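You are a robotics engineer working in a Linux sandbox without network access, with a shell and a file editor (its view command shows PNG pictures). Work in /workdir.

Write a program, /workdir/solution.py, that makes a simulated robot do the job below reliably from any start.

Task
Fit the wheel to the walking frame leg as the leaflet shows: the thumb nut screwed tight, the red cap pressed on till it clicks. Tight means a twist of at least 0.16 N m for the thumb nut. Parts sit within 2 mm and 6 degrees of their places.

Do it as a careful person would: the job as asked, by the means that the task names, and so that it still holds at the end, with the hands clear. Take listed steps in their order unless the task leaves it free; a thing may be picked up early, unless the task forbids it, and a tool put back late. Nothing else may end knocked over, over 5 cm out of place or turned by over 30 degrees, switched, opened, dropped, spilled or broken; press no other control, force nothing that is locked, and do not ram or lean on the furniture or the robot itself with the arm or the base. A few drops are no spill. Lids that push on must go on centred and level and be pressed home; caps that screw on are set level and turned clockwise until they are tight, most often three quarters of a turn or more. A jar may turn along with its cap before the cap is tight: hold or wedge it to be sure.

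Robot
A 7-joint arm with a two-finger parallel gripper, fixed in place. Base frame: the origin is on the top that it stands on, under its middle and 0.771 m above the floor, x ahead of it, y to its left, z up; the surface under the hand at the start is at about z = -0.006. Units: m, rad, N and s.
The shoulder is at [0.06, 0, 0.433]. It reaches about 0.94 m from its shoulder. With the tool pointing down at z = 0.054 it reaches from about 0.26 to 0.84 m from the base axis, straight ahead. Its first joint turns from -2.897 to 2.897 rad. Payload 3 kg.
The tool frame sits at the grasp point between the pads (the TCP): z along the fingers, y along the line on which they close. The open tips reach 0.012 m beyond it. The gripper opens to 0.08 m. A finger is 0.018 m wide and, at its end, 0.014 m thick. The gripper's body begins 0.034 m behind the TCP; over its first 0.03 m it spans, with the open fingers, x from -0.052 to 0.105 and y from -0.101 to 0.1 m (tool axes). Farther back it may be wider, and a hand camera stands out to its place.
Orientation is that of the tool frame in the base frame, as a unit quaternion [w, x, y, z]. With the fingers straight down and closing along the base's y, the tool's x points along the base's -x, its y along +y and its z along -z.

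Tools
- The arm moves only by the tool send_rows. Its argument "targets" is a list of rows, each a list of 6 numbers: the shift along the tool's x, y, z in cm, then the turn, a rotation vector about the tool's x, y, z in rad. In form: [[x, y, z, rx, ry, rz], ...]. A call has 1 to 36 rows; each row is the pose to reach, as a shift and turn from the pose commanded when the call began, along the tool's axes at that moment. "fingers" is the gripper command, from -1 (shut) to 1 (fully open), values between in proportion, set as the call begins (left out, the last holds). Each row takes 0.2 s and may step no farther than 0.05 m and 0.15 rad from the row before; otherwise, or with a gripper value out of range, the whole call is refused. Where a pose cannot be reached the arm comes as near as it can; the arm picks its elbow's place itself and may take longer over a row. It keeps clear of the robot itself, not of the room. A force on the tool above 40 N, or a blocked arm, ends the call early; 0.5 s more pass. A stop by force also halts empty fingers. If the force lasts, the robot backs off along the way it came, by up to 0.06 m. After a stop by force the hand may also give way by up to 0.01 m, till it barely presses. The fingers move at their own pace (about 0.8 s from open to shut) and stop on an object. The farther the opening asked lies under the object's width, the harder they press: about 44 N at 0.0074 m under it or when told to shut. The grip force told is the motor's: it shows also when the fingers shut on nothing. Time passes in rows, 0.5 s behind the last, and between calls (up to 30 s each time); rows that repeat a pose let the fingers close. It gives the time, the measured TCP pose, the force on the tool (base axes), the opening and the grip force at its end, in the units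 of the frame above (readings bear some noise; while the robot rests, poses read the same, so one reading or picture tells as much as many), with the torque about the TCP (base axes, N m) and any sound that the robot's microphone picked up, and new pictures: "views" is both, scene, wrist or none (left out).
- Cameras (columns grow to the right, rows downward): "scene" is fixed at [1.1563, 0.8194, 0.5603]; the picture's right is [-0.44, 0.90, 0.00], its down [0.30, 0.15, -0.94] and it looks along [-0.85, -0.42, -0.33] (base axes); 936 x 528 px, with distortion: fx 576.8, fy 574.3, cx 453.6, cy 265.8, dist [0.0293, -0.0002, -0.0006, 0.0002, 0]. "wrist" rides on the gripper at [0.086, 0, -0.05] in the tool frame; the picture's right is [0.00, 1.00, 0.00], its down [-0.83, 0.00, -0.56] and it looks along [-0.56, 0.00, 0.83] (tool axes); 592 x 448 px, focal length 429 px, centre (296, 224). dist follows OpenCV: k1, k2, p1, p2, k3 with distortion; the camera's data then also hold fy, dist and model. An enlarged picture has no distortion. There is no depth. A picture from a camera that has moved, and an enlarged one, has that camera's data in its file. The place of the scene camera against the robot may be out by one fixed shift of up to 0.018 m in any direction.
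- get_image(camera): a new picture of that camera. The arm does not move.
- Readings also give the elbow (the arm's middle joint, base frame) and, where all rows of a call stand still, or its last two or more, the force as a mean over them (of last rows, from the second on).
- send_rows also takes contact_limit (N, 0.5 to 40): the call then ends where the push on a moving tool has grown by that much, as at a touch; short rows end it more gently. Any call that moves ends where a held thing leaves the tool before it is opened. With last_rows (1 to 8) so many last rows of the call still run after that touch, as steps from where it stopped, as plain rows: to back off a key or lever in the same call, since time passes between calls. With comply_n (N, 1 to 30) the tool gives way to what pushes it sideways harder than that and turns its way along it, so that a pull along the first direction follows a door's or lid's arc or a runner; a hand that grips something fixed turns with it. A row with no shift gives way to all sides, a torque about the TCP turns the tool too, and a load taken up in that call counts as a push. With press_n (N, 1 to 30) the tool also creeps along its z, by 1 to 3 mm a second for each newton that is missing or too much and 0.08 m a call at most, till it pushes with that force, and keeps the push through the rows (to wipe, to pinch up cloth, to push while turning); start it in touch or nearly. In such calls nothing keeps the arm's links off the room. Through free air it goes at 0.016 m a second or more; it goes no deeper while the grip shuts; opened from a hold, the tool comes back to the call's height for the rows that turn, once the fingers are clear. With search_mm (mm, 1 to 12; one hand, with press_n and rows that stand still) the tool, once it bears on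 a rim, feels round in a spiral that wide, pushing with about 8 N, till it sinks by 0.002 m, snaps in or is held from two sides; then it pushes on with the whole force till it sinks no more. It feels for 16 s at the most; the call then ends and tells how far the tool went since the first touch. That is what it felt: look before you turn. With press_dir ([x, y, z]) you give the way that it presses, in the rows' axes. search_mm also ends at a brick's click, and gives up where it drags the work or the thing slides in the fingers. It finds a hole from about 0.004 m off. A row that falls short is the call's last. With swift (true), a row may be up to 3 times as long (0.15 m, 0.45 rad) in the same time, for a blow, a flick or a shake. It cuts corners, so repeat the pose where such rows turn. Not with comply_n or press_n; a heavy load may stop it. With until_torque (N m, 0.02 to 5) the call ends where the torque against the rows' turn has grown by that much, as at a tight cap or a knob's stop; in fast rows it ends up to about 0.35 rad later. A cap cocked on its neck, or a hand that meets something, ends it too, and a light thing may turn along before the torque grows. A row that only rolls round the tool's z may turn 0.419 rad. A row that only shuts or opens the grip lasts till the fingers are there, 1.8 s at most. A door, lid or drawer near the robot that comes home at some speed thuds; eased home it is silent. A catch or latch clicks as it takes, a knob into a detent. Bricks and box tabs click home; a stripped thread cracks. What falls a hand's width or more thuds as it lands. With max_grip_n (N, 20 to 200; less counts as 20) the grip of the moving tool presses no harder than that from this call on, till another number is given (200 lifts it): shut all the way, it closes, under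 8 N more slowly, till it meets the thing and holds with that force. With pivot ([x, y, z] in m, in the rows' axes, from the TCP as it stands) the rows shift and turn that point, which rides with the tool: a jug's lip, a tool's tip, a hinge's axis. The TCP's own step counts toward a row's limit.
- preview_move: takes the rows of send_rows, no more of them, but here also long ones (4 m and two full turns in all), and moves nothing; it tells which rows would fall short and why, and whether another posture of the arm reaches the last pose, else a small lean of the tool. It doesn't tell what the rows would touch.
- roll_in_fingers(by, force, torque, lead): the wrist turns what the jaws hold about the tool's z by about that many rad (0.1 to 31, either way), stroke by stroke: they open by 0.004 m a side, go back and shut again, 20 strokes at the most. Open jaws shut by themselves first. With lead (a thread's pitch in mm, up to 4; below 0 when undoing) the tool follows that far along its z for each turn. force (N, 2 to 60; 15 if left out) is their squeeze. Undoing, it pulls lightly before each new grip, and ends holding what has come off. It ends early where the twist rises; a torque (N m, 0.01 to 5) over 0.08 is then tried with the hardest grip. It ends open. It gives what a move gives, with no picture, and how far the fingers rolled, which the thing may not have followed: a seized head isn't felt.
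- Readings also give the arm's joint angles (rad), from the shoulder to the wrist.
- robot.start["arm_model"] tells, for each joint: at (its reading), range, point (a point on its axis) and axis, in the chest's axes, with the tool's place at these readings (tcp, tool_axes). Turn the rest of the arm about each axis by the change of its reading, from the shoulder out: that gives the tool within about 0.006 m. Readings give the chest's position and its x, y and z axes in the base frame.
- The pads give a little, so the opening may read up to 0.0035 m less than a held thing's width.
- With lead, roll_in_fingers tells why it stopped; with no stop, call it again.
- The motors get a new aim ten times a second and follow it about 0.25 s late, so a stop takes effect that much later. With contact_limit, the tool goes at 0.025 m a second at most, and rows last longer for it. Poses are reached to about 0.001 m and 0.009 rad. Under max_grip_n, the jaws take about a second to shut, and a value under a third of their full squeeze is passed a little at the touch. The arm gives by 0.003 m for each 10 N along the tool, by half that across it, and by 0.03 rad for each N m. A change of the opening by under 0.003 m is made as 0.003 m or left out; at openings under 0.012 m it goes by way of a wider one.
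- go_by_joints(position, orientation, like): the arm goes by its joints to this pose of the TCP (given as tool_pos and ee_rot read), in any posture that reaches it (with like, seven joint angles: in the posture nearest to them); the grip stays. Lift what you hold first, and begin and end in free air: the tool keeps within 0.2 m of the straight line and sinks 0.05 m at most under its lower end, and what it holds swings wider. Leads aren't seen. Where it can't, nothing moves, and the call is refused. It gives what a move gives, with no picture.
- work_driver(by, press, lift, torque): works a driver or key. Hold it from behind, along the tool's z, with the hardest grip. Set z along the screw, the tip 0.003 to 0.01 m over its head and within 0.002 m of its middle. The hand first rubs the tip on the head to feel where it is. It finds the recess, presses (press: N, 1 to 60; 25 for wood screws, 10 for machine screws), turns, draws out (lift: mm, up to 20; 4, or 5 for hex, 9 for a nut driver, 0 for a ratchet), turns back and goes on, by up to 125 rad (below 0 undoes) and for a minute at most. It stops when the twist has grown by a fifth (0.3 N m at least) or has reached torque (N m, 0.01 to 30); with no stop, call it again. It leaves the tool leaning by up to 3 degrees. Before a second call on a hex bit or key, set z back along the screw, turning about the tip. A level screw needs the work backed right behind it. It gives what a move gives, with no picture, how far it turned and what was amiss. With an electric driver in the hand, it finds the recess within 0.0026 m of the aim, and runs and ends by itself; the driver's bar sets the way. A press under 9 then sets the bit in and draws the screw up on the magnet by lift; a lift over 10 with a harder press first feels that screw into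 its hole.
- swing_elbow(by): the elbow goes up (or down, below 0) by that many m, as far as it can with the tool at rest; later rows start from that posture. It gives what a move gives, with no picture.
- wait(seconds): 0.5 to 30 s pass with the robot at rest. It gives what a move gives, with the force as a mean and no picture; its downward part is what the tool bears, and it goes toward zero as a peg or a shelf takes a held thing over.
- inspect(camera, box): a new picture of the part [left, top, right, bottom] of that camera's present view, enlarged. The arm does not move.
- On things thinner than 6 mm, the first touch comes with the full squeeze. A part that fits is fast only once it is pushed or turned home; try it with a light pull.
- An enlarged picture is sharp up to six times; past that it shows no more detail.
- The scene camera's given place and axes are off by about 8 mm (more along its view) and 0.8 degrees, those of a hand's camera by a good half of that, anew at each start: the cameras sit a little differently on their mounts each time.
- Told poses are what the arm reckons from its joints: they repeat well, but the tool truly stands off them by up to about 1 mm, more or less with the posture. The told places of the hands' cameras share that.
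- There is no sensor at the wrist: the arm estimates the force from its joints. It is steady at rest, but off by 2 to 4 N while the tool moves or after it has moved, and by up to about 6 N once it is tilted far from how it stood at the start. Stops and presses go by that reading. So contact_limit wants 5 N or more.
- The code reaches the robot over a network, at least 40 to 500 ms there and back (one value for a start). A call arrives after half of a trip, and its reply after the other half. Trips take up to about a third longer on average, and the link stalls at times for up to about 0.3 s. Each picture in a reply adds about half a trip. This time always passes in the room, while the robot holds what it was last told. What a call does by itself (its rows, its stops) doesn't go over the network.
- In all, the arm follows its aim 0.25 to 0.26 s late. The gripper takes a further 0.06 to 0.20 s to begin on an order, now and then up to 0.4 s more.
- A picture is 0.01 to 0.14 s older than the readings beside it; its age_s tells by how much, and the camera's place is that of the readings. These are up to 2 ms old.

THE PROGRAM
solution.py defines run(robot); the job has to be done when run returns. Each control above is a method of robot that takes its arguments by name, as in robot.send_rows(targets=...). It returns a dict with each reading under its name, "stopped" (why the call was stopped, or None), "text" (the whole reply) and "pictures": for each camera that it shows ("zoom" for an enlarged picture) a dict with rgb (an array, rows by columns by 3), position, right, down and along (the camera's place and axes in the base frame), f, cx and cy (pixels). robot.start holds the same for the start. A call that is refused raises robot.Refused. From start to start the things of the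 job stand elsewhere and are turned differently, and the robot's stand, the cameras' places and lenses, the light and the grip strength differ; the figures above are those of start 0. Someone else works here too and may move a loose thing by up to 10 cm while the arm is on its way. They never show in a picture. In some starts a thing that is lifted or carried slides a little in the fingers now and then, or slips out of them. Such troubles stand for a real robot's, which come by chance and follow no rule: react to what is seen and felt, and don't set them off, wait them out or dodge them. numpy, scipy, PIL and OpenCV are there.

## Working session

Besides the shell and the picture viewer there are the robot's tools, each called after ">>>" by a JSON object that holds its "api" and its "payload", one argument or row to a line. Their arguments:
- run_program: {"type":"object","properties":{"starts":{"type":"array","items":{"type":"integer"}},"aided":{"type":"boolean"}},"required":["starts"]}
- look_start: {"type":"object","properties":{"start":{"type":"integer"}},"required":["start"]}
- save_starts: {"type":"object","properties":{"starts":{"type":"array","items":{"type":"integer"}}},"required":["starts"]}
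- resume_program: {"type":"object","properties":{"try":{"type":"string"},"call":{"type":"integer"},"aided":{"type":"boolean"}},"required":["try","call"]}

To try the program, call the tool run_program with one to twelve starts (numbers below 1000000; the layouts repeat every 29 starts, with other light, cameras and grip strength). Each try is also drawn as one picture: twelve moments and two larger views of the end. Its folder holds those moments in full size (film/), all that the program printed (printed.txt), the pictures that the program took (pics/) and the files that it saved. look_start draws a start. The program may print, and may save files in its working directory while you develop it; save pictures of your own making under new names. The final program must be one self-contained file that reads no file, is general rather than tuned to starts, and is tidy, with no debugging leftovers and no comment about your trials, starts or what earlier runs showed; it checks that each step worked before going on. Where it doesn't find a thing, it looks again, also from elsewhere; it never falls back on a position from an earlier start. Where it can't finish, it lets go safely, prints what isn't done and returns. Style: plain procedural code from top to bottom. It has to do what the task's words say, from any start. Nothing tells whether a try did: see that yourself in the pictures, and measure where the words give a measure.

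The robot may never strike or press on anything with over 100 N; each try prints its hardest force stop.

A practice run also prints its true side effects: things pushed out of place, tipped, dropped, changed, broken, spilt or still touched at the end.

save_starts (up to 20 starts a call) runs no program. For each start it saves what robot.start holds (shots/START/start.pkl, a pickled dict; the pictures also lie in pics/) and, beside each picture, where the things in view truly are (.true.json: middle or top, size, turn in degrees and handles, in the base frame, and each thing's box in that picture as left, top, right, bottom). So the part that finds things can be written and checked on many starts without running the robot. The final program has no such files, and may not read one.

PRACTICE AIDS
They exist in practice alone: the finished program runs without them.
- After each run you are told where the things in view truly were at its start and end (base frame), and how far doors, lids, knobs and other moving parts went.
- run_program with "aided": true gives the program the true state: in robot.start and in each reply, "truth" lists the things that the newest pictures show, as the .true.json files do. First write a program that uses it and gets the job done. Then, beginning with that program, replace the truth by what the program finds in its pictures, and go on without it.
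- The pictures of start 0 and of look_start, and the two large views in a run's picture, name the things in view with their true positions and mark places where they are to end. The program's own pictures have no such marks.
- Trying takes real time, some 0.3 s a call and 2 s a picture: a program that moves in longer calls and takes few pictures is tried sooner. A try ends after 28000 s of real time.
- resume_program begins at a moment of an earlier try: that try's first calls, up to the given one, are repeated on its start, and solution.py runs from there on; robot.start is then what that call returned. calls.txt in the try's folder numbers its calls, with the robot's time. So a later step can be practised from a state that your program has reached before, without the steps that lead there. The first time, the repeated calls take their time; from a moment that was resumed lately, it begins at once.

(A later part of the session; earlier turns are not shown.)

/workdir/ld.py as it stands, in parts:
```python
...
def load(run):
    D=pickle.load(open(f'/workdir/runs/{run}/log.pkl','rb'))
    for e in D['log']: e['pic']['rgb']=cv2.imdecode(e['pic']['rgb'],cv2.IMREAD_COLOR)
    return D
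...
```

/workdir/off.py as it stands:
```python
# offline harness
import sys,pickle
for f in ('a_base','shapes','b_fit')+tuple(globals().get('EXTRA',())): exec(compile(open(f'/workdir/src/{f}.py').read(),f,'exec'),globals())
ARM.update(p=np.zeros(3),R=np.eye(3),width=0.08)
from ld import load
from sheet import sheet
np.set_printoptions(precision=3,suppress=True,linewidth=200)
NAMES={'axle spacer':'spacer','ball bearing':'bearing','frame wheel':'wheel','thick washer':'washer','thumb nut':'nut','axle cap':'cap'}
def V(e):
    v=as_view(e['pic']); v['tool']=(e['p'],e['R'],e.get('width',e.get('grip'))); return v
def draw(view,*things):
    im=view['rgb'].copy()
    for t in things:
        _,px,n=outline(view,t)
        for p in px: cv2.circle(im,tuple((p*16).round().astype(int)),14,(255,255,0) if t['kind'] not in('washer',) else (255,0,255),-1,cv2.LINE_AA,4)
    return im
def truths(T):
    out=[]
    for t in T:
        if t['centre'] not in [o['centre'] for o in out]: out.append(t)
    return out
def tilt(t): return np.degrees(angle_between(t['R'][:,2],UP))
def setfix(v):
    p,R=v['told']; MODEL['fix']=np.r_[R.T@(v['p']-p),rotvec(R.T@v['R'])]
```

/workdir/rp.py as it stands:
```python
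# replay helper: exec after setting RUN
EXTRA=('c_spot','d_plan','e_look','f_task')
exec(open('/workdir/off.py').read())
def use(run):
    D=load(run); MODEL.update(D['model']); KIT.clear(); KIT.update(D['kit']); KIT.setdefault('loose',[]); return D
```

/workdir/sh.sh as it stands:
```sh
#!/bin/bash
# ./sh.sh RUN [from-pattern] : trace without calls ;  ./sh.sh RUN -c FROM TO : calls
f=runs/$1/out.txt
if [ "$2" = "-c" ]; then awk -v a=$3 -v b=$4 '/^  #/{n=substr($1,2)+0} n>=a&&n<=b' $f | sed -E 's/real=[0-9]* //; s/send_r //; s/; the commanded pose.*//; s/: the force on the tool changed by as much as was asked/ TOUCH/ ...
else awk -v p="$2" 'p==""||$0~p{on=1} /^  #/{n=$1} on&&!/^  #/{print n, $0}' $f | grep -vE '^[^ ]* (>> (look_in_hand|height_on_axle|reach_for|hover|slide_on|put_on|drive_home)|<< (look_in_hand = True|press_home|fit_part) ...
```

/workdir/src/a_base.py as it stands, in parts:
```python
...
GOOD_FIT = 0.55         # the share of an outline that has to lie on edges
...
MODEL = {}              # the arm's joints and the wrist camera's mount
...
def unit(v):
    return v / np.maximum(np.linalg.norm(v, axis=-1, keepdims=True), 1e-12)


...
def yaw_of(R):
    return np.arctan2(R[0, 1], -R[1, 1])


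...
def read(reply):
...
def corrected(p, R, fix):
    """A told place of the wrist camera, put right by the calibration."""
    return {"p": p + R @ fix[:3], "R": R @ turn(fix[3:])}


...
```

```bash
cd /workdir && sed -i "s/re.match('<< \\\\w+/re.match(r'<< \\\\w+/" sm.py; python3 sm.py 015; grep -h PROBE runs/015*/out.txt; ./sh.sh 015_start12 "fit_part spacer" | head -70
```

```text
2: calib low(20 height_on spacer 0.13) low(22 height_on spacer 0.16) low(24 height_on spacer 0.22) hNone | spa#61 low(31 height_on spacer 0.53) h-2.0 | bea#85 h25.5 press h-0.5 | whe#141 h-0.2 | bea#178 h11.9 press h-0.2 | was#229 h-0.1 | nut#247 h8.8 screw h-0.2 | cap#302 #325 SNAP h-0.1
6: calib low(21 height_on spacer 0.12) low(23 height_on spacer 0.15) low(25 height_on spacer 0.17) hNone | spa#61 h-0.4 | bea#82 put_d h25.4 press h0.3 | whe#153 h0.6 | bea#199 h7.7 press h0.7 | was#252 h0.4 | nut#274 h11.1 screw h0.6 | cap#330 #352 SNAP h1.3
9: calib low(20 height_on spacer 0.14) low(22 height_on spacer 0.22) low(24 height_on spacer 0.25) hNone | spa#63 h-0.2 | bea#86 h36.7 press h0.3 | whe#148 put_d h0.2 | bea#197 put_d h18.3 press h0.1 | was#269 h0.1 | nut#289 h8.3 screw h0.6 | cap#350 #371 SNAP h0.9
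12: calib #50calibrate_on=F calib #89calibrate_on=F calib low(32 height_on spacer 0.11) low(34 height_on spacer 0.17) low(36 height_on spacer 0.26) hNone | spa#133 h-0.0 | bea#159 peck peck peck peck peck #196slide_on=F low(49 fit_axle@look axle 0.43) low(50 fit_axle@look axle 0.35) low(51 fit_axle@look axle 0.36) low(52 fit_axle@look axle 0.42) put_d
13: calib low(20 height_on spacer 0.15) low(22 height_on spacer 0.2) low(24 height_on spacer 0.19) hNone | spa#60 h-0.9 | bea#81 h22.6 press h-0.3 | whe#139 #165 THUD #165 LEFT #165hover=F lost #169put_on_axle=F h-0.4 | bea#205 put_d h7.0 press h-0.2 | was#269 h-0.6 | nut#290 h7.5 screw h-0.0 | cap#343 #362 SNAP h-0.0
14: calib low(23 height_on spacer 0.12) low(25 height_on spacer 0.16) low(27 height_on spacer 0.18) hNone | spa#68 low(28 fit_lying@reac spacer 0.1) lost #77pick=F put_d h-0.2 | bea#115 h22.6 press h-0.1 | whe#171 put_d h-0.2 | bea#229 h12.0 press h-0.2 | was#281 h-0.1 | nut#302 h9.6 screw h0.1 | cap#368 #386 SNAP h-0.0
15: calib low(20 height_on spacer 0.1) low(22 height_on spacer 0.12) low(24 height_on spacer 0.17) hNone | spa#63 low(31 height_on spacer 0.54) h-1.3 | bea#85 h27.7 press h0.2 | whe#145
16: calib low(20 height_on spacer 0.15) low(22 height_on spacer 0.22) low(24 height_on spacer 0.25) hNone | spa#60 h0.6 | bea#84 h23.8 press h-0.1 | whe#140
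PROBE absent None
PROBE absent None
PROBE torque [0.24, 0.61] carried 0.55 [('walking frame leg', -2.0), ('thumb nut', -108.0)] [('walking frame leg', -2.0), ('thumb nut', -108.0)]
PROBE absent None
PROBE torque [0.21, 0.1, 0.13, 0.13, 0.05, 0.08, 0.08, 0.07, 0.09, 0.07, 0.21, 0.24, 0.29, 0.29, 0.38] carried 0.37 [('walking frame leg', -4.0), ('thumb nut', 114.0)] [('walking frame leg', -4.0), ('thumb nut', 114.0)]
PROBE absent None
PROBE absent None
PROBE absent None
PROBE torque [0.22, 0.46] carried 0.45000000000000007 [('walking frame leg', 75.0), ('thumb nut', -30.0)] [('walking frame leg', 75.0), ('thumb nut', -30.0)]
PROBE absent None
PROBE torque [0.24, 0.38] carried 0.43000000000000005 [('walking frame leg', 13.0), ('thumb nut', -37.0)] [('walking frame leg', 13.0), ('thumb nut', -37.0)]
PROBE absent None
PROBE torque [-0.01, 0.0, 0.15, 0.12, 0.27, 0.3, 0.3, 0.43] carried 0.3 [('walking frame leg', 75.0), ('thumb nut', -69.0)] [('walking frame leg', 75.0), ('thumb nut', -69.0)]
#127 FIT pic 32 height_on_axle spacer sup 0.11 p [0.2292 0.4539 0.0423] tilt 0.4 d [0.3, 0.5, -25.1] err [118.2, -21.1, 46.3] truetilt 0
#129 FIT pic 33 fit_axle<look_at_axle<height_on_axle axle sup 0.71 p [0.228  0.4532 0.1054] tilt 0.1 d [-0.8, -0.2, 0.0] err [-1.0, 1.4, 0.4] truetilt 0
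#130 FIT pic 34 height_on_axle spacer sup 0.17 p [0.2286 0.4522 0.0517] tilt 1.3 d [0.5, -1.0, -15.7] err [117.6, -22.8, 55.7] truetilt 0
#132 FIT pic 35 fit_axle<look_at_axle<height_on_axle axle sup 0.74 p [0.2293 0.4528 0.1054] tilt 0.4 d [1.2, -0.4, 0.1] err [0.2, 1.0, 0.4] truetilt 0
#133 FIT pic 36 height_on_axle spacer sup 0.26 p [0.2297 0.4525 0.0762] tilt 1.1 d [0.4, -0.3, 8.8] err [118.7, -22.5, 80.2] truetilt 0
#133 << height_on_axle = None
#133 PROBE absent None
#133 >> fit_part spacer -73.4 3
#133 >> pick <spacer [ 0.1172  0.4771 -0.0106]> .
#138 FIT pic 37 fit_lying<reach_for<pick spacer sup 0.82 p [ 0.1104  0.4749 -0.0021] tilt 0.9 d [-6.9, -2.2, 8.5] err [-0.6, -0.1, 1.9] truetilt 0
#140 FIT pic 38 fit_lying<reach_for<pick spacer sup 0.81 p [ 0.1107  0.4753 -0.0018] tilt 0.9 d [0.4, 0.4, 0.3] err [-0.3, 0.3, 2.2] truetilt 0
#140 << reach_for = <spacer [ 0.1107  0.4753 -0.0018]> <plan cost 1.11 p [0.1107 0.4752 0.0057] yaw -33 lean -0>
#145 FIT pic 39 look_in_hand<pick spacer sup 0.79 p [0.1109 0.4728 0.0486] tilt 1.0 d [0.5, -0.8, 0.5] err [-0.1, -1.2, 2.6] truetilt 0
#145    held [0.6979 0.85   6.7077] axis [ 0.0087 -0.0006 -1.    ]
#145 << pick = True
#147 FIT pic 40 fit_axle<look_at_axle<hover axle sup 0.70 p [0.2282 0.4526 0.1054] tilt 0.2 d [-1.0, -0.2, 0.1] err [-0.8, 0.7, 0.4] truetilt 0
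#149 FIT pic 41 look_in_hand<hover spacer sup 0.83 p [0.2279 0.4521 0.1158] tilt 0.4 d [-0.1, -0.4, -0.2] err [-0.1, -0.9, 2.8] truetilt 0
#149    held [0.8031 1.21   6.8923] axis [ 0.013   0.0015 -0.9999]
#152 << hover = True
#154 << slide_on = True
#156 << put_on_axle = True
#158 FIT pic 42 fit_axle<look_at_axle<height_on_axle axle sup 0.71 p [0.2284 0.453  0.1054] tilt 0.3 d [0.1, 0.4, 0.1] err [-0.7, 1.1, 0.4] truetilt 0
#159 FIT pic 43 height_on_axle spacer sup 0.61 p [0.229  0.454  0.0294] tilt 1.1 d [0.6, 1.0, -38.0] err [0.0, 2.0, -0.6] truetilt 0
#159 << height_on_axle = -1.775e-05
#159 << drive_home = True
#159 >> fit_part bearing -63.7 3
#159 >> pick <bearing [ 0.2445  0.2373 -0.0027]> .
#164 FIT pic 44 fit_lying<reach_for<pick bearing sup 0.83 p [0.2347 0.2406 0.0005] tilt 0.8 d [-9.7, 3.3, 3.2] err [-2.3, 2.6, 2.5] truetilt 0
#166 FIT pic 45 fit_lying<reach_for<pick bearing sup 0.83 p [0.2347 0.2406 0.0004] tilt 0.8 d [0.0, 0.0, -0.2] err [-2.3, 2.6, 2.4] truetilt 0
#166 << reach_for = <bearing [0.2347 0.2406 0.0004]> <plan cost 0.11 p [0.2346 0.2407 0.0093] yaw 168 lean -1>
#171 FIT pic 46 look_in_hand<pick bearing sup 0.88 p [0.2341 0.242  0.0488] tilt 1.1 d [-0.2, 1.9, 0.1] err [-2.9, 3.0, 1.8] truetilt 0
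#171    held [0.4591 1.1378 9.2022] axis [ 0.0041  0.0021 -1.    ]
#171 << pick = True
#174 FIT pic 47 fit_axle<look_at_axle<hover axle sup 0.73 p [0.2286 0.4538 0.1054] tilt 0.1 d [0.2, 0.8, 0.1] err [-0.5, 2.0, 0.4] truetilt 0
#176 FIT pic 48 look_in_hand<hover bearing sup 0.87 p [0.2286 0.4534 0.1146] tilt 0.4 d [-0.0, -0.1, 0.4] err [-2.4, 2.4, 2.6] truetilt 2
#176    held [0.486 1.033 8.823] axis [ 0.0024  0.0003 -1.    ]
#176 << hover = True
#196 << slide_on = False
#198 FIT pic 49 fit_axle<look_at_axle<hover axle sup 0.43 p [0.2283 0.4593 0.1053] tilt 0.2 d [-0.2, 5.5, -0.0] err [-5.7, -0.5, -23.7] truetilt 5
#200 FIT pic 50 fit_axle<look_at_axle<hover axle sup 0.35 p [0.2182 0.4461 0.1053] tilt 0.1 d [-10.4, -7.7, -0.0] err [-15.9, -13.7, -23.7] truetilt 5
#202 FIT pic 51 fit_axle<look_at_axle<hover axle sup 0.36 p [0.2294 0.4608 0.1053] tilt 0.2 d [0.8, 7.0, -0.0] err [-4.7, 1.0, -23.7] truetilt 5
#204 FIT pic 52 fit_axle<look_at_axle<hover axle sup 0.42 p [0.2314 0.4574 0.1053] tilt 0.7 d [2.9, 3.6, -0.0] err [-2.6, -2.4, -23.7] truetilt 5
#204 >> let_go
#204 >> put_down
#206 FIT pic 53 look_in_hand<put_down<let_go bearing sup 0.82 p [0.238  0.3105 0.0379] tilt 4.9 d [-0.1, -0.3, -0.0] err [-2.0, -0.5, 2.9] truetilt 6
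#206    held [0.8022 1.1209 8.8319] axis [-0.0829  0.0099 -0.9965]
#210 << put_down = None
#212 << let_go = None
```

View /workdir/runs/015_start12/film.png

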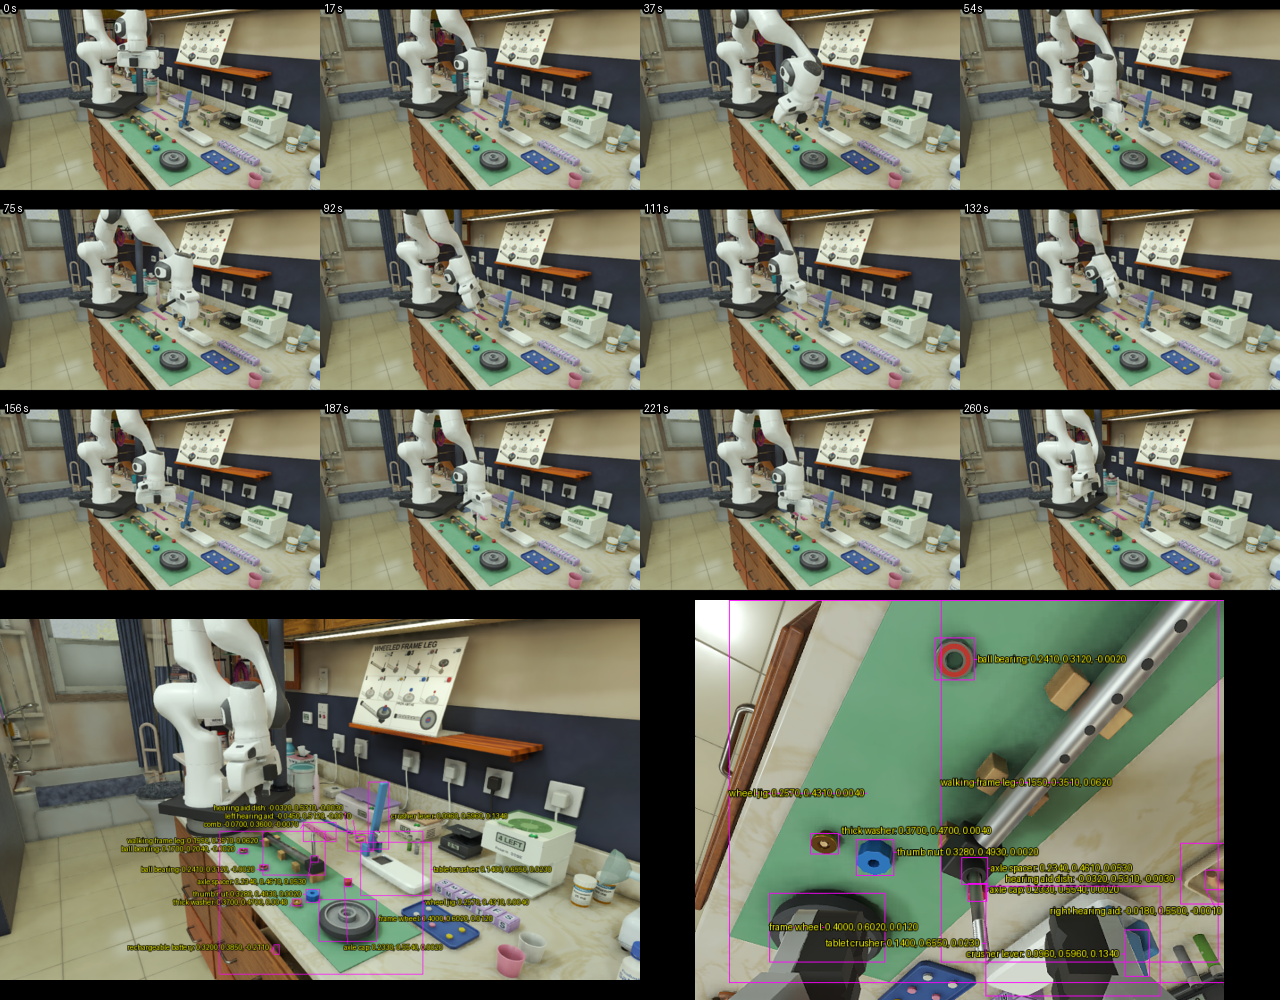

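```bash
cd /workdir && ./sh.sh 015_start12 | head -62 | cut -c1-170; python3 t_cal2.py 015_start12
```

```text
 >> measure_kit
 >> survey
#4 FIT pic 1 fit_lying<scan<survey washer sup 0.79 p [0.3665 0.4653 0.0212] tilt 0.5 d [-3.9, -2.0, 11.4] err [-3.5, -4.7, 17.2] truetilt 0
#5 FIT pic 2 fit_lying<scan<survey nut sup 0.78 p [0.326  0.4883 0.0173] tilt 0.9 d [-1.3, -1.0, 8.9] err [-2.0, -4.7, 15.3] truetilt 0
#6 FIT pic 3 fit_lying<scan<survey cap sup 0.86 p [0.233  0.5486 0.0153] tilt 1.1 d [-1.4, 2.2, 8.7] err [-0.0, -5.4, 13.3] truetilt 0
#7 FIT pic 4 fit_lying<scan<survey bearing sup 0.84 p [0.2365 0.2394 0.0118] tilt 0.4 d [1.2, 5.0, 8.1] err [-0.5, 1.4, 13.8] truetilt 0
#8 FIT pic 5 fit_lying<scan<survey spacer sup 0.76 p [0.1137 0.4716 0.0083] tilt 0.4 d [-1.6, 0.2, 3.7] err [2.7, -3.4, 12.3] truetilt 0
#12 FIT pic 7 fit_lying<scan<survey bearing sup 0.78 p [0.1688 0.2008 0.0115] tilt 9.8 d [-0.1, 0.6, 7.8] err [-1.2, -3.2, 13.5] truetilt 0
#16 FIT pic 9 fit_lying<scan<survey wheel sup 0.87 p [0.3957 0.5961 0.0244] tilt 0.5 d [1.8, -2.9, 7.7] err [-4.3, -5.9, 12.4] truetilt 0
#16 >> search
#16 << search = None
#16 << survey = .
#16 >> find_axle .
#18 FIT pic 10 fit_axle<find_axle axle sup 0.82 p [0.2316 0.4429 0.1111] tilt 0.2 d [9.5, -15.5, 3.1] err [2.6, -9.0, 6.1] truetilt 0
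#20 FIT pic 11 fit_axle<find_axle axle sup 0.78 p [0.2236 0.4451 0.1095] tilt 0.5 d [-8.0, 2.2, -1.7] err [-5.4, -6.7, 4.5] truetilt 0
#22 FIT pic 12 fit_axle<find_axle axle sup 0.80 p [0.2175 0.4518 0.1115] tilt 0.4 d [-6.1, 6.7, 2.0] err [-11.5, -0.0, 6.5] truetilt 0
#22 << find_axle = .
#22 >> calibrate_on <washer [0.3665 0.4653 0.0212]>
#26 FIT pic 13 fit_lying<calibrate_on washer sup 0.75 p [0.377  0.4663 0.0113] tilt 0.9 d [10.6, 1.0, -9.9] err [7.0, -3.7, 7.3] truetilt 0
#31 FIT pic 14 fit_lying<calibrate_on washer sup 0.79 p [0.3763 0.4693 0.0139] tilt 0.9 d [-0.7, 3.0, 2.7] err [6.3, -0.7, 9.9] truetilt 0
#37 FIT pic 15 fit_lying<calibrate_on washer sup 0.82 p [0.3676 0.4648 0.0139] tilt 2.9 d [-8.7, -4.5, -0.0] err [-2.4, -5.2, 9.9] truetilt 0
#41 FIT pic 16 fit_lying<calibrate_on washer sup 0.85 p [0.3622 0.4647 0.0096] tilt 0.5 d [-5.4, -0.1, -4.3] err [-7.8, -5.3, 5.6] truetilt 0
#45 FIT pic 17 fit_lying<calibrate_on washer sup 0.85 p [0.3604 0.4764 0.0099] tilt 0.9 d [-1.8, 11.6, 0.2] err [-9.6, 6.4, 5.9] truetilt 0
#50 FIT pic 18 fit_lying<calibrate_on washer sup 0.79 p [0.3624 0.4763 0.0081] tilt 0.9 d [2.0, -0.0, -1.8] err [-7.6, 6.3, 4.1] truetilt 0
#50 << calibrate_on = False
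#50    fix [0. 0. 0. 0. 0. 0.] scale 1.0
#50 >> calibrate_on <cap [0.233  0.5486 0.0153]>
#57 FIT pic 19 fit_lying<calibrate_on cap sup 0.88 p [0.2405 0.5521 0.0062] tilt 0.6 d [7.5, 3.5, -9.2] err [7.5, -1.9, 4.2] truetilt 0
#63 FIT pic 20 fit_lying<calibrate_on cap sup 0.86 p [0.2396 0.5506 0.0076] tilt 0.7 d [-0.9, -1.5, 1.4] err [6.6, -3.4, 5.6] truetilt 0
#69 FIT pic 21 fit_lying<calibrate_on cap sup 0.88 p [0.2289 0.55   0.0101] tilt 8.9 d [-10.7, -0.6, 2.5] err [-4.1, -4.0, 8.1] truetilt 0
#76 FIT pic 22 fit_lying<calibrate_on cap sup 0.88 p [0.23   0.5463 0.0028] tilt 1.1 d [1.1, -3.7, -7.3] err [-3.0, -7.7, 0.8] truetilt 0
#83 FIT pic 23 fit_lying<calibrate_on cap sup 0.84 p [0.2235 0.5535 0.0072] tilt 1.1 d [-6.5, 7.2, 4.4] err [-9.5, -0.5, 5.2] truetilt 0
#89 FIT pic 24 fit_lying<calibrate_on cap sup 0.85 p [0.2256 0.5573 0.0088] tilt 0.5 d [2.1, 3.8, 1.6] err [-7.4, 3.3, 6.8] truetilt 0
#89 << calibrate_on = False
#89    fix [0. 0. 0. 0. 0. 0.] scale 1.0
#89 >> calibrate_on <spacer [0.1137 0.4716 0.0083]>
#95 FIT pic 25 fit_lying<calibrate_on spacer sup 0.80 p [ 0.1184  0.4711 -0.0007] tilt 0.4 d [4.7, -0.5, -9.0] err [7.4, -3.9, 3.3] truetilt 0
#100 FIT pic 26 fit_lying<calibrate_on spacer sup 0.79 p [0.1185 0.4727 0.0024] tilt 0.4 d [0.1, 1.6, 3.1] err [7.5, -2.3, 6.4] truetilt 0
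#107 FIT pic 27 fit_lying<calibrate_on spacer sup 0.77 p [0.1135 0.4678 0.0023] tilt 0.7 d [-5.0, -4.9, -0.0] err [2.5, -7.2, 6.3] truetilt 0
#112 FIT pic 28 fit_lying<calibrate_on spacer sup 0.84 p [ 0.11    0.4667 -0.0025] tilt 0.8 d [-3.5, -1.1, -4.9] err [-1.0, -8.3, 1.5] truetilt 0
#119 FIT pic 29 fit_lying<calibrate_on spacer sup 0.82 p [0.1016 0.4761 0.002 ] tilt 0.8 d [-8.4, 9.3, 4.5] err [-9.4, 1.1, 6.0] truetilt 0
#124 FIT pic 30 fit_lying<calibrate_on spacer sup 0.71 p [0.1046 0.4796 0.0033] tilt 0.8 d [3.0, 3.5, 1.3] err [-6.4, 4.6, 7.3] truetilt 0
#124 << calibrate_on = True
#124    fix [  4.1107   4.607    2.2499  -9.0779 -22.1439  -1.6488] scale 1.0338029756165157
#124 << measure_kit = None
#124    fix [  4.1107   4.607    2.2499  -9.0779 -22.1439  -1.6488] scale 1.0338029756165157
#124    part washer [0.3781 0.4712 0.0088] err [8.1, 1.2, 4.8] truetilt 0
#124    part nut [0.3364 0.4949 0.0036] err [8.4, 1.9, 1.6] truetilt 0
#124    part cap [ 0.2402  0.557  -0.0009] err [7.2, 3.0, -2.9] truetilt 0
#124    part bearing [ 0.2445  0.2373 -0.0027] err [7.5, -0.7, -0.7] truetilt 0
#124    part spacer [ 0.1172  0.4771 -0.0106] err [6.2, 2.1, -6.6] truetilt 0
#124    part bearing [ 0.1782  0.203  -0.0026] err [8.2, -1.0, -0.6] truetilt 0
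#124    part wheel [0.406  0.6031 0.0129] err [6.0, 1.1, 0.9] truetilt 0
#124    part axle [0.2285 0.4532 0.1053] err [-0.5, 1.4, 0.3] truetilt 0
#124    mat [0.2656 0.4328 0.    ] [0.3246 0.1097] -0.006309014843624769
#126 FIT pic 31 fit_axle<look_at_axle<height_on_axle axle sup 0.74 p [0.2289 0.4534 0.1054] tilt 0.7 d [0.3, 0.2, 0.1] err [-0.2, 1.6, 0.4] truetilt 0
#127 FIT pic 32 height_on_axle spacer sup 0.11 p [0.2292 0.4539 0.0423] tilt 0.4 d [0.3, 0.5, -25.1] err [118.2, -21.1, 46.3] truetilt 0
#129 FIT pic 33 fit_axle<look_at_axle<height_on_axle axle sup 0.71 p [0.228  0.4532 0.1054] tilt 0.1 d [-0.8, -0.2, 0.0] err [-1.0, 1.4, 0.4] truetilt 0
#130 FIT pic 34 height_on_axle spacer sup 0.17 p [0.2286 0.4522 0.0517] tilt 1.3 d [0.5, -1.0, -15.7] err [117.6, -22.8, 55.7] truetilt 0
#132 FIT pic 35 fit_axle<look_at_axle<height_on_axle axle sup 0.74 p [0.2293 0.4528 0.1054] tilt 0.4 d [1.2, -0.4, 0.1] err [0.2, 1.0, 0.4] truetilt 0
#133 FIT pic 36 height_on_axle spacer sup 0.26 p [0.2297 0.4525 0.0762] tilt 1.1 d [0.4, -0.3, 8.8] err [118.7, -22.5, 80.2] truetilt 0
#133 << height_on_axle = None
/workdir/runs/015_start12 1.0266666666666666
washer [  2.185   5.282   4.614  -3.647 -10.404  -3.006] 1.032 [0.098 0.024 1.687 0.029 0.043 0.127] [0.74  0.784 0.772 0.842 0.839 0.765]
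cap [  3.328   4.623   2.389  -8.54  -17.446  -0.025] 1.0334 [0.012 0.099 1.171 0.056 0.245 0.226] [0.87  0.862 0.776 0.878 0.837 0.853]
spacer [  4.108   4.616   2.265  -9.01  -22.145  -1.619] 1.0338 [0.08  0.037 0.359 0.08  0.142 0.328] [0.806 0.789 0.773 0.829 0.82  0.716]
```

```bash
cd /workdir && ./sh.sh 015_start12 -c 175 197 | sed -E 's/<put_on_axle//; s/<fit_part//; s/Mz [-0-9.]* //' | cut -c1-160
```

```text
  #175 move<hover t=218.4 [0.2289, 0.4522, 0.1234] F [1.5, 1.1, 0.1] w 0.0237 {} 
>> look_in_hand
  #176 picture 48 close_picture<look_in_hand<hover
FIT pic 48 look_in_hand<hover bearing sup 0.87 p [0.2286 0.4534 0.1146] tilt 0.4 d [-0.0, -0.1, 0.4] err [-2.4, 2.4, 2.6] truetilt 2 cpu 0.1
<< look_in_hand = True
   held [0.486 1.033 8.823] axis [ 0.0024  0.0003 -1.    ]
<< hover = True
>> slide_on -63.7 3
  #177 move<feel<slide_on t=219.8 [0.229, 0.4518, 0.1202] F [1.1, 0.7, 1.7] w 0.0237 {'lim': 6} stopped in row 2 TOUCH
  #178 move<feel<slide_on t=220.8 [0.2289, 0.452, 0.1199] F [1.3, 0.8, 0.6] w 0.024 {'lim': 6} stopped in row 2 TOUCH
  #179 move<slide_on t=221.6 [0.2286, 0.4523, 0.1218] F [1.6, 0.4, 0.3] w 0.0237 {} 
  #180 move<settle<slide_on t=222.7 [0.2276, 0.4528, 0.1226] F [1.9, 1.3, 0.4] w 0.0237 {} 
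  #181 move<feel<slide_on t=223.9 [0.2277, 0.4525, 0.1182] F [1.4, 0.1, 0.4] w 0.0237 {'lim': 6} stopped in row 3 TOUCH
  #182 move<feel<slide_on t=225.1 [0.2276, 0.4527, 0.1177] F [1.4, 0.4, -0.6] w 0.0237 {'lim': 6} stopped in row 2 TOUCH
  #183 move<slide_on t=225.9 [0.2271, 0.4523, 0.1214] F [0.8, -0.9, -2.9] w 0.0237 {} 
  #184 move<settle<slide_on t=226.9 [0.2305, 0.4519, 0.1214] F [-0.8, -1.0, -1.4] w 0.0237 {} 
  #185 move<feel<slide_on t=228.1 [0.23, 0.452, 0.118] F [-0.7, -1.4, 0.4] w 0.0237 {'lim': 6} stopped in row 3 TOUCH
  #186 move<feel<slide_on t=229.2 [0.2296, 0.4524, 0.1176] F [-0.8, -1.5, -0.5] w 0.0237 {'lim': 6} stopped in row 2 TOUCH
  #187 move<slide_on t=230.0 [0.2299, 0.4523, 0.1206] F [-1.2, -2.4, -3.8] w 0.0237 {} 
  #188 move<settle<slide_on t=231.0 [0.2298, 0.4535, 0.121] F [-0.9, -2.5, -3.1] w 0.0237 {} 
  #189 move<settle<slide_on t=232.0 [0.2291, 0.4539, 0.121] F [-1.0, -2.3, -1.5] w 0.0237 {} 
  #190 move<feel<slide_on t=233.2 [0.229, 0.4544, 0.1175] F [-2.5, -2.3, 1.0] w 0.0237 {'lim': 6} stopped in row 3 TOUCH
  #191 move<feel<slide_on t=234.2 [0.2289, 0.4544, 0.1173] F [-2.1, -2.6, 1.1] w 0.0237 {'lim': 6} stopped in row 2 TOUCH
  #192 move<slide_on t=235.1 [0.2285, 0.455, 0.1209] F [-1.7, -1.6, -1.2] w 0.0237 {} 
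  #193 move<settle<slide_on t=236.1 [0.2291, 0.4512, 0.1214] F [-1.5, -0.8, -1.5] w 0.0237 {} 
  #194 move<feel<slide_on t=237.3 [0.2294, 0.4522, 0.1175] F [-0.3, -0.5, 1.1] w 0.0237 {'lim': 6} stopped in row 3 TOUCH
  #195 move<feel<slide_on t=238.4 [0.2289, 0.4521, 0.1172] F [0.3, 0.0, 2.0] w 0.0237 {'lim': 6} stopped in row 2 TOUCH
  #196 move<slide_on t=239.3 [0.2287, 0.4511, 0.1208] F [-0.6, -2.4, -2.4] w 0.0237 {} 
<< slide_on = False
>> hover .
  #197 move<travel<look_at_axle<hover t=240.9 [0.2324, 0.4547, 0.171] F [1.6, -0.4, 1.1] w 0.0237 {} 
```

```bash
cd /workdir && cat > t_cal3.py <<'E'
exec(open('/workdir/rp.py').read())
import glob,os
# true mount from all logged fits with truth
def obs(D):
    O=[]
    for i,e in enumerate(D['log']):
        if not e['fits'] or not e['truth']: continue
        f=e['fits'][-1]; fit=f['fit']
        if fit['support']<0.7 or fit['kind']=='axle' or 'height_on' in e['tag'] or 'look_at' in e['tag']: continue
        MODEL['fix']=e['fix']; v=V(e)
        c=[np.array(t['centre']) for t in e['truth'] if NAMES.get(t['name'])==fit['kind']]
        if not c: continue
        c=min(c,key=lambda a:np.linalg.norm(a-fit['p']))
        if np.linalg.norm(c-fit['p'])>0.03: continue
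        O.append((v['told'],(fit['p']-v['p'])@v['R']/f['scale'],c,fit['kind'],i))
    return O
def truefix(O):
    def res(x):
        r=[]
        for told,l,c,k,i in O:
            v=corrected(*told,x[:6]*1e-3); d=((c+x[7:10]*1e-3-v['p'])@v['R']-l*x[6])*1e3
            u=unit(l); a=d@u; r+= list((d-a*u)/0.5)+[a/(0.5+np.linalg.norm(l)**2*10)]
        return np.r_[r,x[7:10]]
    s=least_squares(res,np.r_[np.zeros(6),1,0,0,0],loss='soft_l1'); return s.x,np.sqrt(np.mean(s.fun**2))
if __name__=='__main__':
  for r in sorted(glob.glob('/workdir/runs/'+sys.argv[1])):
    D=use(os.path.basename(r)); fx=D['model']['fix'].copy(); sc=D['kit']['scale']; O=obs(D); x,rms=truefix(O)
    pickle.dump(x,open(r+'/truefix.pkl','wb'))
    print(os.path.basename(r),len(O),'true',x[:6].round(1),x[6].round(4),x[7:].round(1),round(rms,2),'| got-true',(fx*1e3-x[:6]).round(1),round(sc-x[6],4))
E
python3 t_cal3.py '01[45]*'
```

```text
014_start10 47 true [ 5.3 -3.2  2.5 -2.6  0.6 -4.7] 0.9648 [ 0.5  0.  -0.1] 0.71 | got-true [ 0.5 -0.1 -0.2 -0.7 -3.   1.4] 0.0027
014_start11 47 true [-0.7 -3.3 -5.2  7.6 -3.7 -5.3] 0.9698 [ 0.4 -0.5 -0.1] 0.64 | got-true [-0.7 -0.6 -0.6 -5.   4.1 -2. ] 0.0043
014_start15 19 true [-3.6  1.4 -8.5  1.7  3.5  7.2] 1.029 [-0.1  0.2  0.3] 0.57 | got-true [ 0.5  0.9  1.2  7.5 -4.   1.7] -0.0006
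014_start5 45 true [-2.6 -0.9  7.3  0.6 12.   5.8] 1.0202 [-1.   0.4  0.5] 0.75 | got-true [ 0.   0.3  1.1  4.7 -1.8  1.7] 0.0026
014_start6 35 true [ 2.4 -2.6  1.1 -9.1 -2.9  3.4] 0.9824 [-0.1  0.2 -0.5] 0.61 | got-true [-0.5  0.9 -0.8  2.1  2.7 -0.5] -0.0027
014_start7 46 true [-4.4 -0.6 -3.6  0.3  3.8  2.6] 1.0191 [ 0.1  0.4 -0.3] 0.76 | got-true [ 1.1 -0.   0.3  0.9 -4.5 -0.8] 0.0007
014_start8 39 true [ -2.2   1.1  -1.2  -0.1 -10.1   2.4] 0.9678 [0.4 0.4 0.2] 0.58 | got-true [ 0.2 -1.   0.5 -4.6 -1.5  0.2] 0.0038
014_start9 20 true [-4.  -3.6 -5.2  5.5  0.7  8.4] 0.9938 [-0.  -0.1 -0.1] 0.53 | got-true [-0.1  0.   0.7  2.1  0.8  0.4] -0.0011
015_start12 34 true [-0.5  7.5  5.2  9.8  6.2 -5.7] 1.0218 [-0.6  1.3  0.9] 1.05 | got-true [  4.6  -2.9  -2.9 -18.9 -28.4   4.1] 0.012
015_start13 52 true [-0.8  7.6 -3.7 13.9 -2.9 -1. ] 0.9699 [-0.3 -0.1  0.3] 0.59 | got-true [ 0.3 -0.   0.9  2.2 -2.8 -0.4] 0.0031
015_start14 51 true [  1.6  -0.4  -5.9 -10.1   4.5   9.3] 0.9744 [ 0.2  0.2 -0.3] 0.69 | got-true [ 0.3 -0.   0.4  0.6 -2.4  1.1] 0.0022
015_start15 21 true [-3.5  1.2 -8.2  1.2  3.2  7. ] 1.0292 [0.  0.2 0.2] 0.48 | got-true [ 0.7  0.1  0.7  2.5 -4.6  1.9] -0.0003
015_start16 23 true [-0.5  1.2 -4.6 -4.3 -6.1 -1.8] 0.9902 [-0.1  0.   0.2] 0.56 | got-true [-0.4 -0.3 -0.  -1.6  2.8 -0.7] 0.0014
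015_start2 42 true [-2.9 -0.2 -4.7 -7.3 -5.6 -1.8] 1.0185 [ 0.4  0.2 -0.5] 0.58 | got-true [ 0.8  1.3 -0.   5.2 -4.5 -1.6] -0.0009
015_start6 49 true [ 2.3 -2.4  0.4 -8.7 -2.5  3. ] 0.9856 [ 0.   0.3 -0.2] 0.49 | got-true [ 0.5 -0.1 -0.9 -3.7 -2.7 -1.8] 0.0009
015_start9 48 true [-4.1 -3.5 -5.5  5.7  1.3  8.5] 0.9948 [-0.1 -0.1  0.1] 0.51 | got-true [-0.4  0.1  1.   1.9  2.6  0.4] -0.0031
```

```bash
cd /workdir && cat > /tmp/t.py <<'E'
__name__='x'
exec(open('/workdir/t_cal3.py').read())
D=use('015_start12'); O=obs(D); x,_=truefix(O)
for told,l,c,k,i in O:
    v=corrected(*told,x[:6]*1e-3); d=(v['p']+v['R']@l*x[6]-c)*1e3; e=D['log'][i]
    print(i,k[:4],'dist %.0f'%(np.linalg.norm(l)*1e3),'yaw %4.0f lean %3.0f'%(np.degrees(yaw_of(e['R'])),np.degrees(np.arcsin(e['R'][2,0]))),'base',d.round(1),'cam',(d@v['R']).round(1),'along %.1f'%(d@v['R']@unit(l)),(l[:2]/l[2]).round(2))
E
PYTHONPATH=. python3 /tmp/t.py
```

```text
Traceback (most recent call last):
  File "/tmp/t.py", line 2, in <module>
    exec(open('/workdir/t_cal3.py').read())
    ~~~~^^^^^^^^^^^^^^^^^^^^^^^^^^^^^^^^^^^
  File "<string>", line 1, in <module>
  File "<string>", line 3, in <module>
  File "<string>", line 3, in <module>
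  File "a_base", line 9, in <module>
ModuleNotFoundError: No module named 'cv2'
```

```bash
cd /workdir && cp /tmp/t.py t_tmp.py && python3 t_tmp.py
```

```text
1 wash dist 386 yaw -126 lean  35 base [-0.8  1.2  2.6] cam [ 1.3  0.5 -2.6] along -2.5 [-0.15  0.28]
2 nut dist 385 yaw -126 lean  35 base [-0.3  1.4  1. ] cam [ 1.1  1.  -1. ] along -0.7 [-0.03  0.27]
3 cap dist 399 yaw -126 lean  35 base [-0.7  1.4 -0.2] cam [1.4 0.7 0.2] along 0.8 [0.27 0.25]
4 bear dist 417 yaw -126 lean  35 base [0.7 1.5 1.4] cam [ 0.4  1.6 -1.4] along -2.0 [-0.22 -0.41]
5 spac dist 413 yaw -126 lean  35 base [-0.2  1.   0.2] cam [ 0.8  0.7 -0.2] along 0.0 [ 0.4 -0.1]
7 bear dist 384 yaw -126 lean  35 base [ 0.3 -0.2 -0. ] cam [-0.4  0.  -0. ] along 0.0 [-0.13 -0.07]
9 whee dist 363 yaw -126 lean  17 base [-1.3  1.1  1.1] cam [ 1.7  0.4 -1. ] along -1.0 [-0.01 -0.01]
13 wash dist 172 yaw  -37 lean   8 base [-0.   1.4  1.8] cam [-1.1  1.5 -1.2] along -1.3 [-0.04 -0.11]
14 wash dist 227 yaw  -38 lean  17 base [0.6 1.2 3. ] cam [-1.4  1.1 -2.9] along -3.3 [ 0.4  -0.38]
15 wash dist 170 yaw -123 lean  26 base [0.9 0.9 2.1] cam [-0.3  1.5 -1.9] along -2.0 [ 0.03 -0.04]
16 wash dist 222 yaw -123 lean  -9 base [-1.7  2.   1.8] cam [ 2.5  1.8 -0.8] along -2.1 [-0.33 -0.36]
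17 wash dist 162 yaw  151 lean  -0 base [-1.1  2.3  2. ] cam [ 1.5 -0.6 -2.8] along -2.7 [ 0.06 -0.08]
18 wash dist 172 yaw  151 lean   0 base [-0.2  1.6 -0.1] cam [ 1.4 -0.8 -0.5] along -0.4 [-0.18 -0.31]
19 cap dist 170 yaw  -22 lean  -0 base [-1.4  1.3  0.1] cam [-0.7  1.5  0.9] along 0.8 [-0.04 -0.1 ]
20 cap dist 231 yaw  -44 lean  -0 base [-0.1  0.2  0.7] cam [-0.1  0.5 -0.4] along -0.6 [ 0.41 -0.4 ]
21 cap dist 168 yaw -130 lean  26 base [-0.2  1.7  0.3] cam [ 1.2  1.2 -0.1] along -0.1 [ 0.05 -0.03]
22 cap dist 223 yaw  -85 lean -26 base [-2.7  2.5 -0.1] cam [2.4 1.3 2.4] along 0.9 [-0.36 -0.37]
23 cap dist 159 yaw -171 lean   8 base [-0.9  1.5  0. ] cam [ 1.6 -0.6 -0.3] along -0.2 [ 0.05 -0.06]
24 cap dist 167 yaw  166 lean  17 base [-0.5  1.2  0.3] cam [ 1.1 -0.7 -0.5] along -0.5 [-0.16 -0.31]
25 spac dist 170 yaw  -33 lean  -8 base [-1.   1.2  0.6] cam [-0.5  1.6  0.6] along 0.4 [-0.01 -0.09]
26 spac dist 228 yaw  -33 lean  -0 base [0.3 0.1 1.5] cam [-0.2  0.7 -1.4] along -1.5 [ 0.41 -0.4 ]
27 spac dist 170 yaw  -74 lean   9 base [-0.6  1.2  0.9] cam [ 0.3  1.6 -0.2] along -0.2 [ 0.04 -0.01]
28 spac dist 222 yaw  -73 lean -26 base [-2.9  1.8  0.6] cam [2.2 1.9 1.9] along 0.5 [-0.33 -0.34]
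29 spac dist 158 yaw  178 lean   9 base [-0.7  1.4  0.8] cam [ 1.3 -0.4 -1.1] along -1.0 [ 0.06 -0.08]
30 spac dist 186 yaw  155 lean  17 base [-0.3  1.4  0.5] cam [ 1.1 -0.7 -0.7] along -0.6 [-0.15 -0.35]
37 spac dist 129 yaw  -44 lean  -8 base [-0.8  1.4  1. ] cam [-0.4  1.8  0.3] along 0.4 [0.04 0.08]
38 spac dist 127 yaw  -33 lean  -0 base [-0.8  1.7  1.1] cam [-1.   1.9 -0. ] along 0.1 [-0.01  0.07]
39 spac dist 97 yaw  -33 lean  -0 base [-0.8  1.5  0.9] cam [-0.8  1.7  0.1] along 0.7 [-0.01  0.37]
41 spac dist 97 yaw  -33 lean   1 base [-0.8  1.8  1.1] cam [-1.1  2.  -0.1] along 0.6 [-0.01  0.37]
44 bear dist 120 yaw  166 lean  -2 base [-1.3  1.2  1.6] cam [ 0.8 -0.3 -2.2] along -2.2 [0.   0.01]
45 bear dist 129 yaw  168 lean  -1 base [-1.3  1.6  1.2] cam [ 1.3 -0.6 -1.9] along -2.0 [-0.01  0.05]
46 bear dist 98 yaw  168 lean  -1 base [-1.3  0.9  0.2] cam [ 0.6 -1.1 -1. ] along -1.3 [-0.01  0.35]
48 bear dist 98 yaw  168 lean   0 base [-0.9  0.2  0.9] cam [ 0.  -0.3 -1.2] along -1.3 [-0.01  0.35]
53 bear dist 98 yaw  -93 lean   0 base [-0.1  1.4  1.2] cam [ 0.2  1.8 -0.2] along 0.4 [-0.01  0.35]
```

```bash
cd /workdir && cat > t_cal4.py <<'E'
exec(open('/workdir/rp.py').read())
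import glob,os
if not os.path.exists('/tmp/cal.pkl') or len(sys.argv)>1:
    A=[]
    for r in sorted(glob.glob('/workdir/runs/01[45]*')):
        D=use(os.path.basename(r)); fx=np.r_[D['model']['fix']*1e3,D['kit']['scale']]; O=[]
        for e in D['log']:
            if not e['fits']: continue
            f=e['fits'][-1]; fit=f['fit']
            if np.abs(e['fix']).max()>0: break
            if fit['support']<GOOD_FIT: continue
            MODEL['fix']=e['fix']; v=V(e)
            O.append((v['told'],(fit['p']-v['p'])@v['R']/f['scale'],fit['kind'],'cal' if 'calib' in e['tag'] else 'axle' if fit['kind']=='axle' else 'far',fit['p']))
        A.append((os.path.basename(r),O,pickle.load(open(r+'/truefix.pkl','rb')),fx,{k:MODEL[k] for k in ('mount_p','mount_R')}))
    pickle.dump(A,open('/tmp/cal.pkl','wb'))
A=pickle.load(open('/tmp/cal.pkl','rb'))
def cal(groups,sl=0.4,sd=0.005,pr=6):
    def res(x):
        r=[x[:3]/6,x[3:6]/pr,[(x[6]-1)/0.04]]
        for g,P in zip(groups,x[7:].reshape(-1,3)):
            for told,l,k,_,_ in g:
                v=corrected(*told,x[:6]*1e-3); d=((g[0][4]+P*1e-3-v['p'])@v['R']-l*x[6])*1e3
                u=unit(l); a=d@u; r+=[(d-a*u)/sl,[a/(sd*(2 if k=='axle' else 1)*np.linalg.norm(l)*1e3)]]
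        return np.concatenate(r)
    s=least_squares(res,np.r_[np.zeros(6),1,np.zeros(3*len(groups))],loss='soft_l1',f_scale=2,x_scale='jac')
    return s.x[:7],np.abs(s.fun).max()
def metric(x,t,M,O):
    # errors in tool axes: held part, and axle (height from the three sightings, pinned)
    def seen(pt):
        vt=corrected(M['mount_p'],M['mount_R'],t[:6]*1e-3); vg=corrected(M['mount_p'],M['mount_R'],x[:6]*1e-3)
        return vg['p'],vg['R']@((pt-vt['p'])@vt['R'])/t[6]*x[6]
    h=np.array([0,0,.009]); p,d=seen(h); eh=(p+d-h)*1e3
    a15=M['mount_p']+M['mount_R'][:,2]*.15; p,d=seen(a15); dz=(p+d*(a15[0]-p[0])/d[0]-a15)[2]; dz=(dz*2+(p+d-a15)[2])/3
    a=M['mount_p']+M['mount_R'][:,2]*.14; p,d=seen(a); ea=(p+d*(a[2]+dz-p[2])/d[2]-a)*1e3
    f=M['mount_p']+M['mount_R'][:,2]*.39; p,d=seen(f)
    return np.r_[eh,eh-ea,np.linalg.norm(p+d-f)*1e3]
def run(name,fn,verbose=False):
    E=[]
    for r,O,t,fx,M in A:
        x,m=fn(O,fx); E.append(metric(x,t,M,O))
        if verbose: print('  ',r,E[-1].round(1),round(m,1))
    E=np.array(E); print(name,'mean',E.mean(0).round(2),'sd',E.std(0).round(2),'max',np.abs(E).max(0).round(1))
W=lambda O,*w:[o for o in O if o[2]=='washer' and o[3] in w]
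X=lambda O:[o for o in O if o[2]=='axle']
run('old',lambda O,fx:(fx,0))
run('w',lambda O,fx:cal([W(O,'cal')]))
run('w+far',lambda O,fx:cal([W(O,'cal','far')]))
run('w+far+axle',lambda O,fx:cal([W(O,'cal','far'),X(O)]),True)
run('w+far+axle sd3',lambda O,fx:cal([W(O,'cal','far'),X(O)],sd=0.003))
run('w+far+axle sd10',lambda O,fx:cal([W(O,'cal','far'),X(O)],sd=0.01))
E
python3 t_cal4.py x
```

```text
old mean [-0.11  0.17  0.21 -0.07  0.12  0.02  2.03] sd [0.63 0.49 0.85 0.47 0.27 0.46 1.63] max [2.  1.9 1.6 1.5 1.1 1.6 7.9]
w mean [-0.25  0.19  0.38 -0.17  0.12  0.1   1.66] sd [0.37 0.3  0.49 0.28 0.16 0.19 1.08] max [1.1 1.  1.2 0.8 0.5 0.5 4.7]
w+far mean [-0.3   0.13  0.24 -0.21  0.09  0.12  1.25] sd [0.17 0.23 0.58 0.12 0.11 0.14 0.67] max [0.7 0.6 1.  0.4 0.3 0.5 2.5]
   014_start10 [-0.3 -0.1 -0.2 -0.2 -0.1 -0.   0.9] 0.9
   014_start11 [-0.5 -0.2  0.5 -0.3 -0.1  0.1  2.4] 1.4
   014_start15 [-0.2  0.3  0.5 -0.1  0.2  0.1  1.1] 1.5
   014_start5 [-0.3  0.3  0.5 -0.2  0.2  0.   1.9] 2.2
   014_start6 [-0.5 -0.1 -0.8 -0.4 -0.   0.2  0.6] 1.7
   014_start7 [-0.2  0.5  0.4 -0.1  0.2 -0.   1.2] 1.9
   014_start8 [-0.3 -0.   1.1 -0.2  0.   0.2  2. ] 1.7
   014_start9 [-0.4  0.2  0.7 -0.3  0.1  0.1  1.7] 1.6
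   015_start12 [-0.7  0.6  0.4 -0.5  0.4  0.6  2.3] 2.6
   015_start13 [-0.3 -0.2  1.  -0.2  0.   0.1  2.4] 2.2
   015_start14 [-0.4  0.1  0.  -0.3  0.1  0.3  0.5] 1.3
   015_start15 [-0.1  0.2  0.4 -0.   0.1  0.1  0.6] 1.3
   015_start16 [-0.2 -0.1  0.8 -0.2 -0.1 -0.   1.8] 1.0
   015_start2 [-0.3  0.2 -0.7 -0.2  0.1  0.1  0.4] 1.9
   015_start6 [-0.5  0.1 -0.5 -0.4  0.1  0.3  0.5] 1.0
   015_start9 [-0.3  0.2  0.8 -0.2  0.1  0.2  1.1] 1.8
w+far+axle mean [-0.35  0.11  0.3  -0.25  0.09  0.14  1.33] sd [0.15 0.22 0.58 0.1  0.12 0.14 0.71] max [0.7 0.6 1.1 0.5 0.4 0.6 2.4]
w+far+axle sd3 mean [-0.43  0.17  0.29 -0.3   0.12  0.11  1.58] sd [0.14 0.22 0.52 0.1  0.11 0.15 0.76] max [0.8 0.7 1.3 0.5 0.4 0.6 2.6]
w+far+axle sd10 mean [-0.29  0.08  0.31 -0.2   0.07  0.16  1.21] sd [0.16 0.22 0.62 0.12 0.11 0.14 0.65] max [0.6 0.5 1.2 0.4 0.3 0.6 2.4]
```

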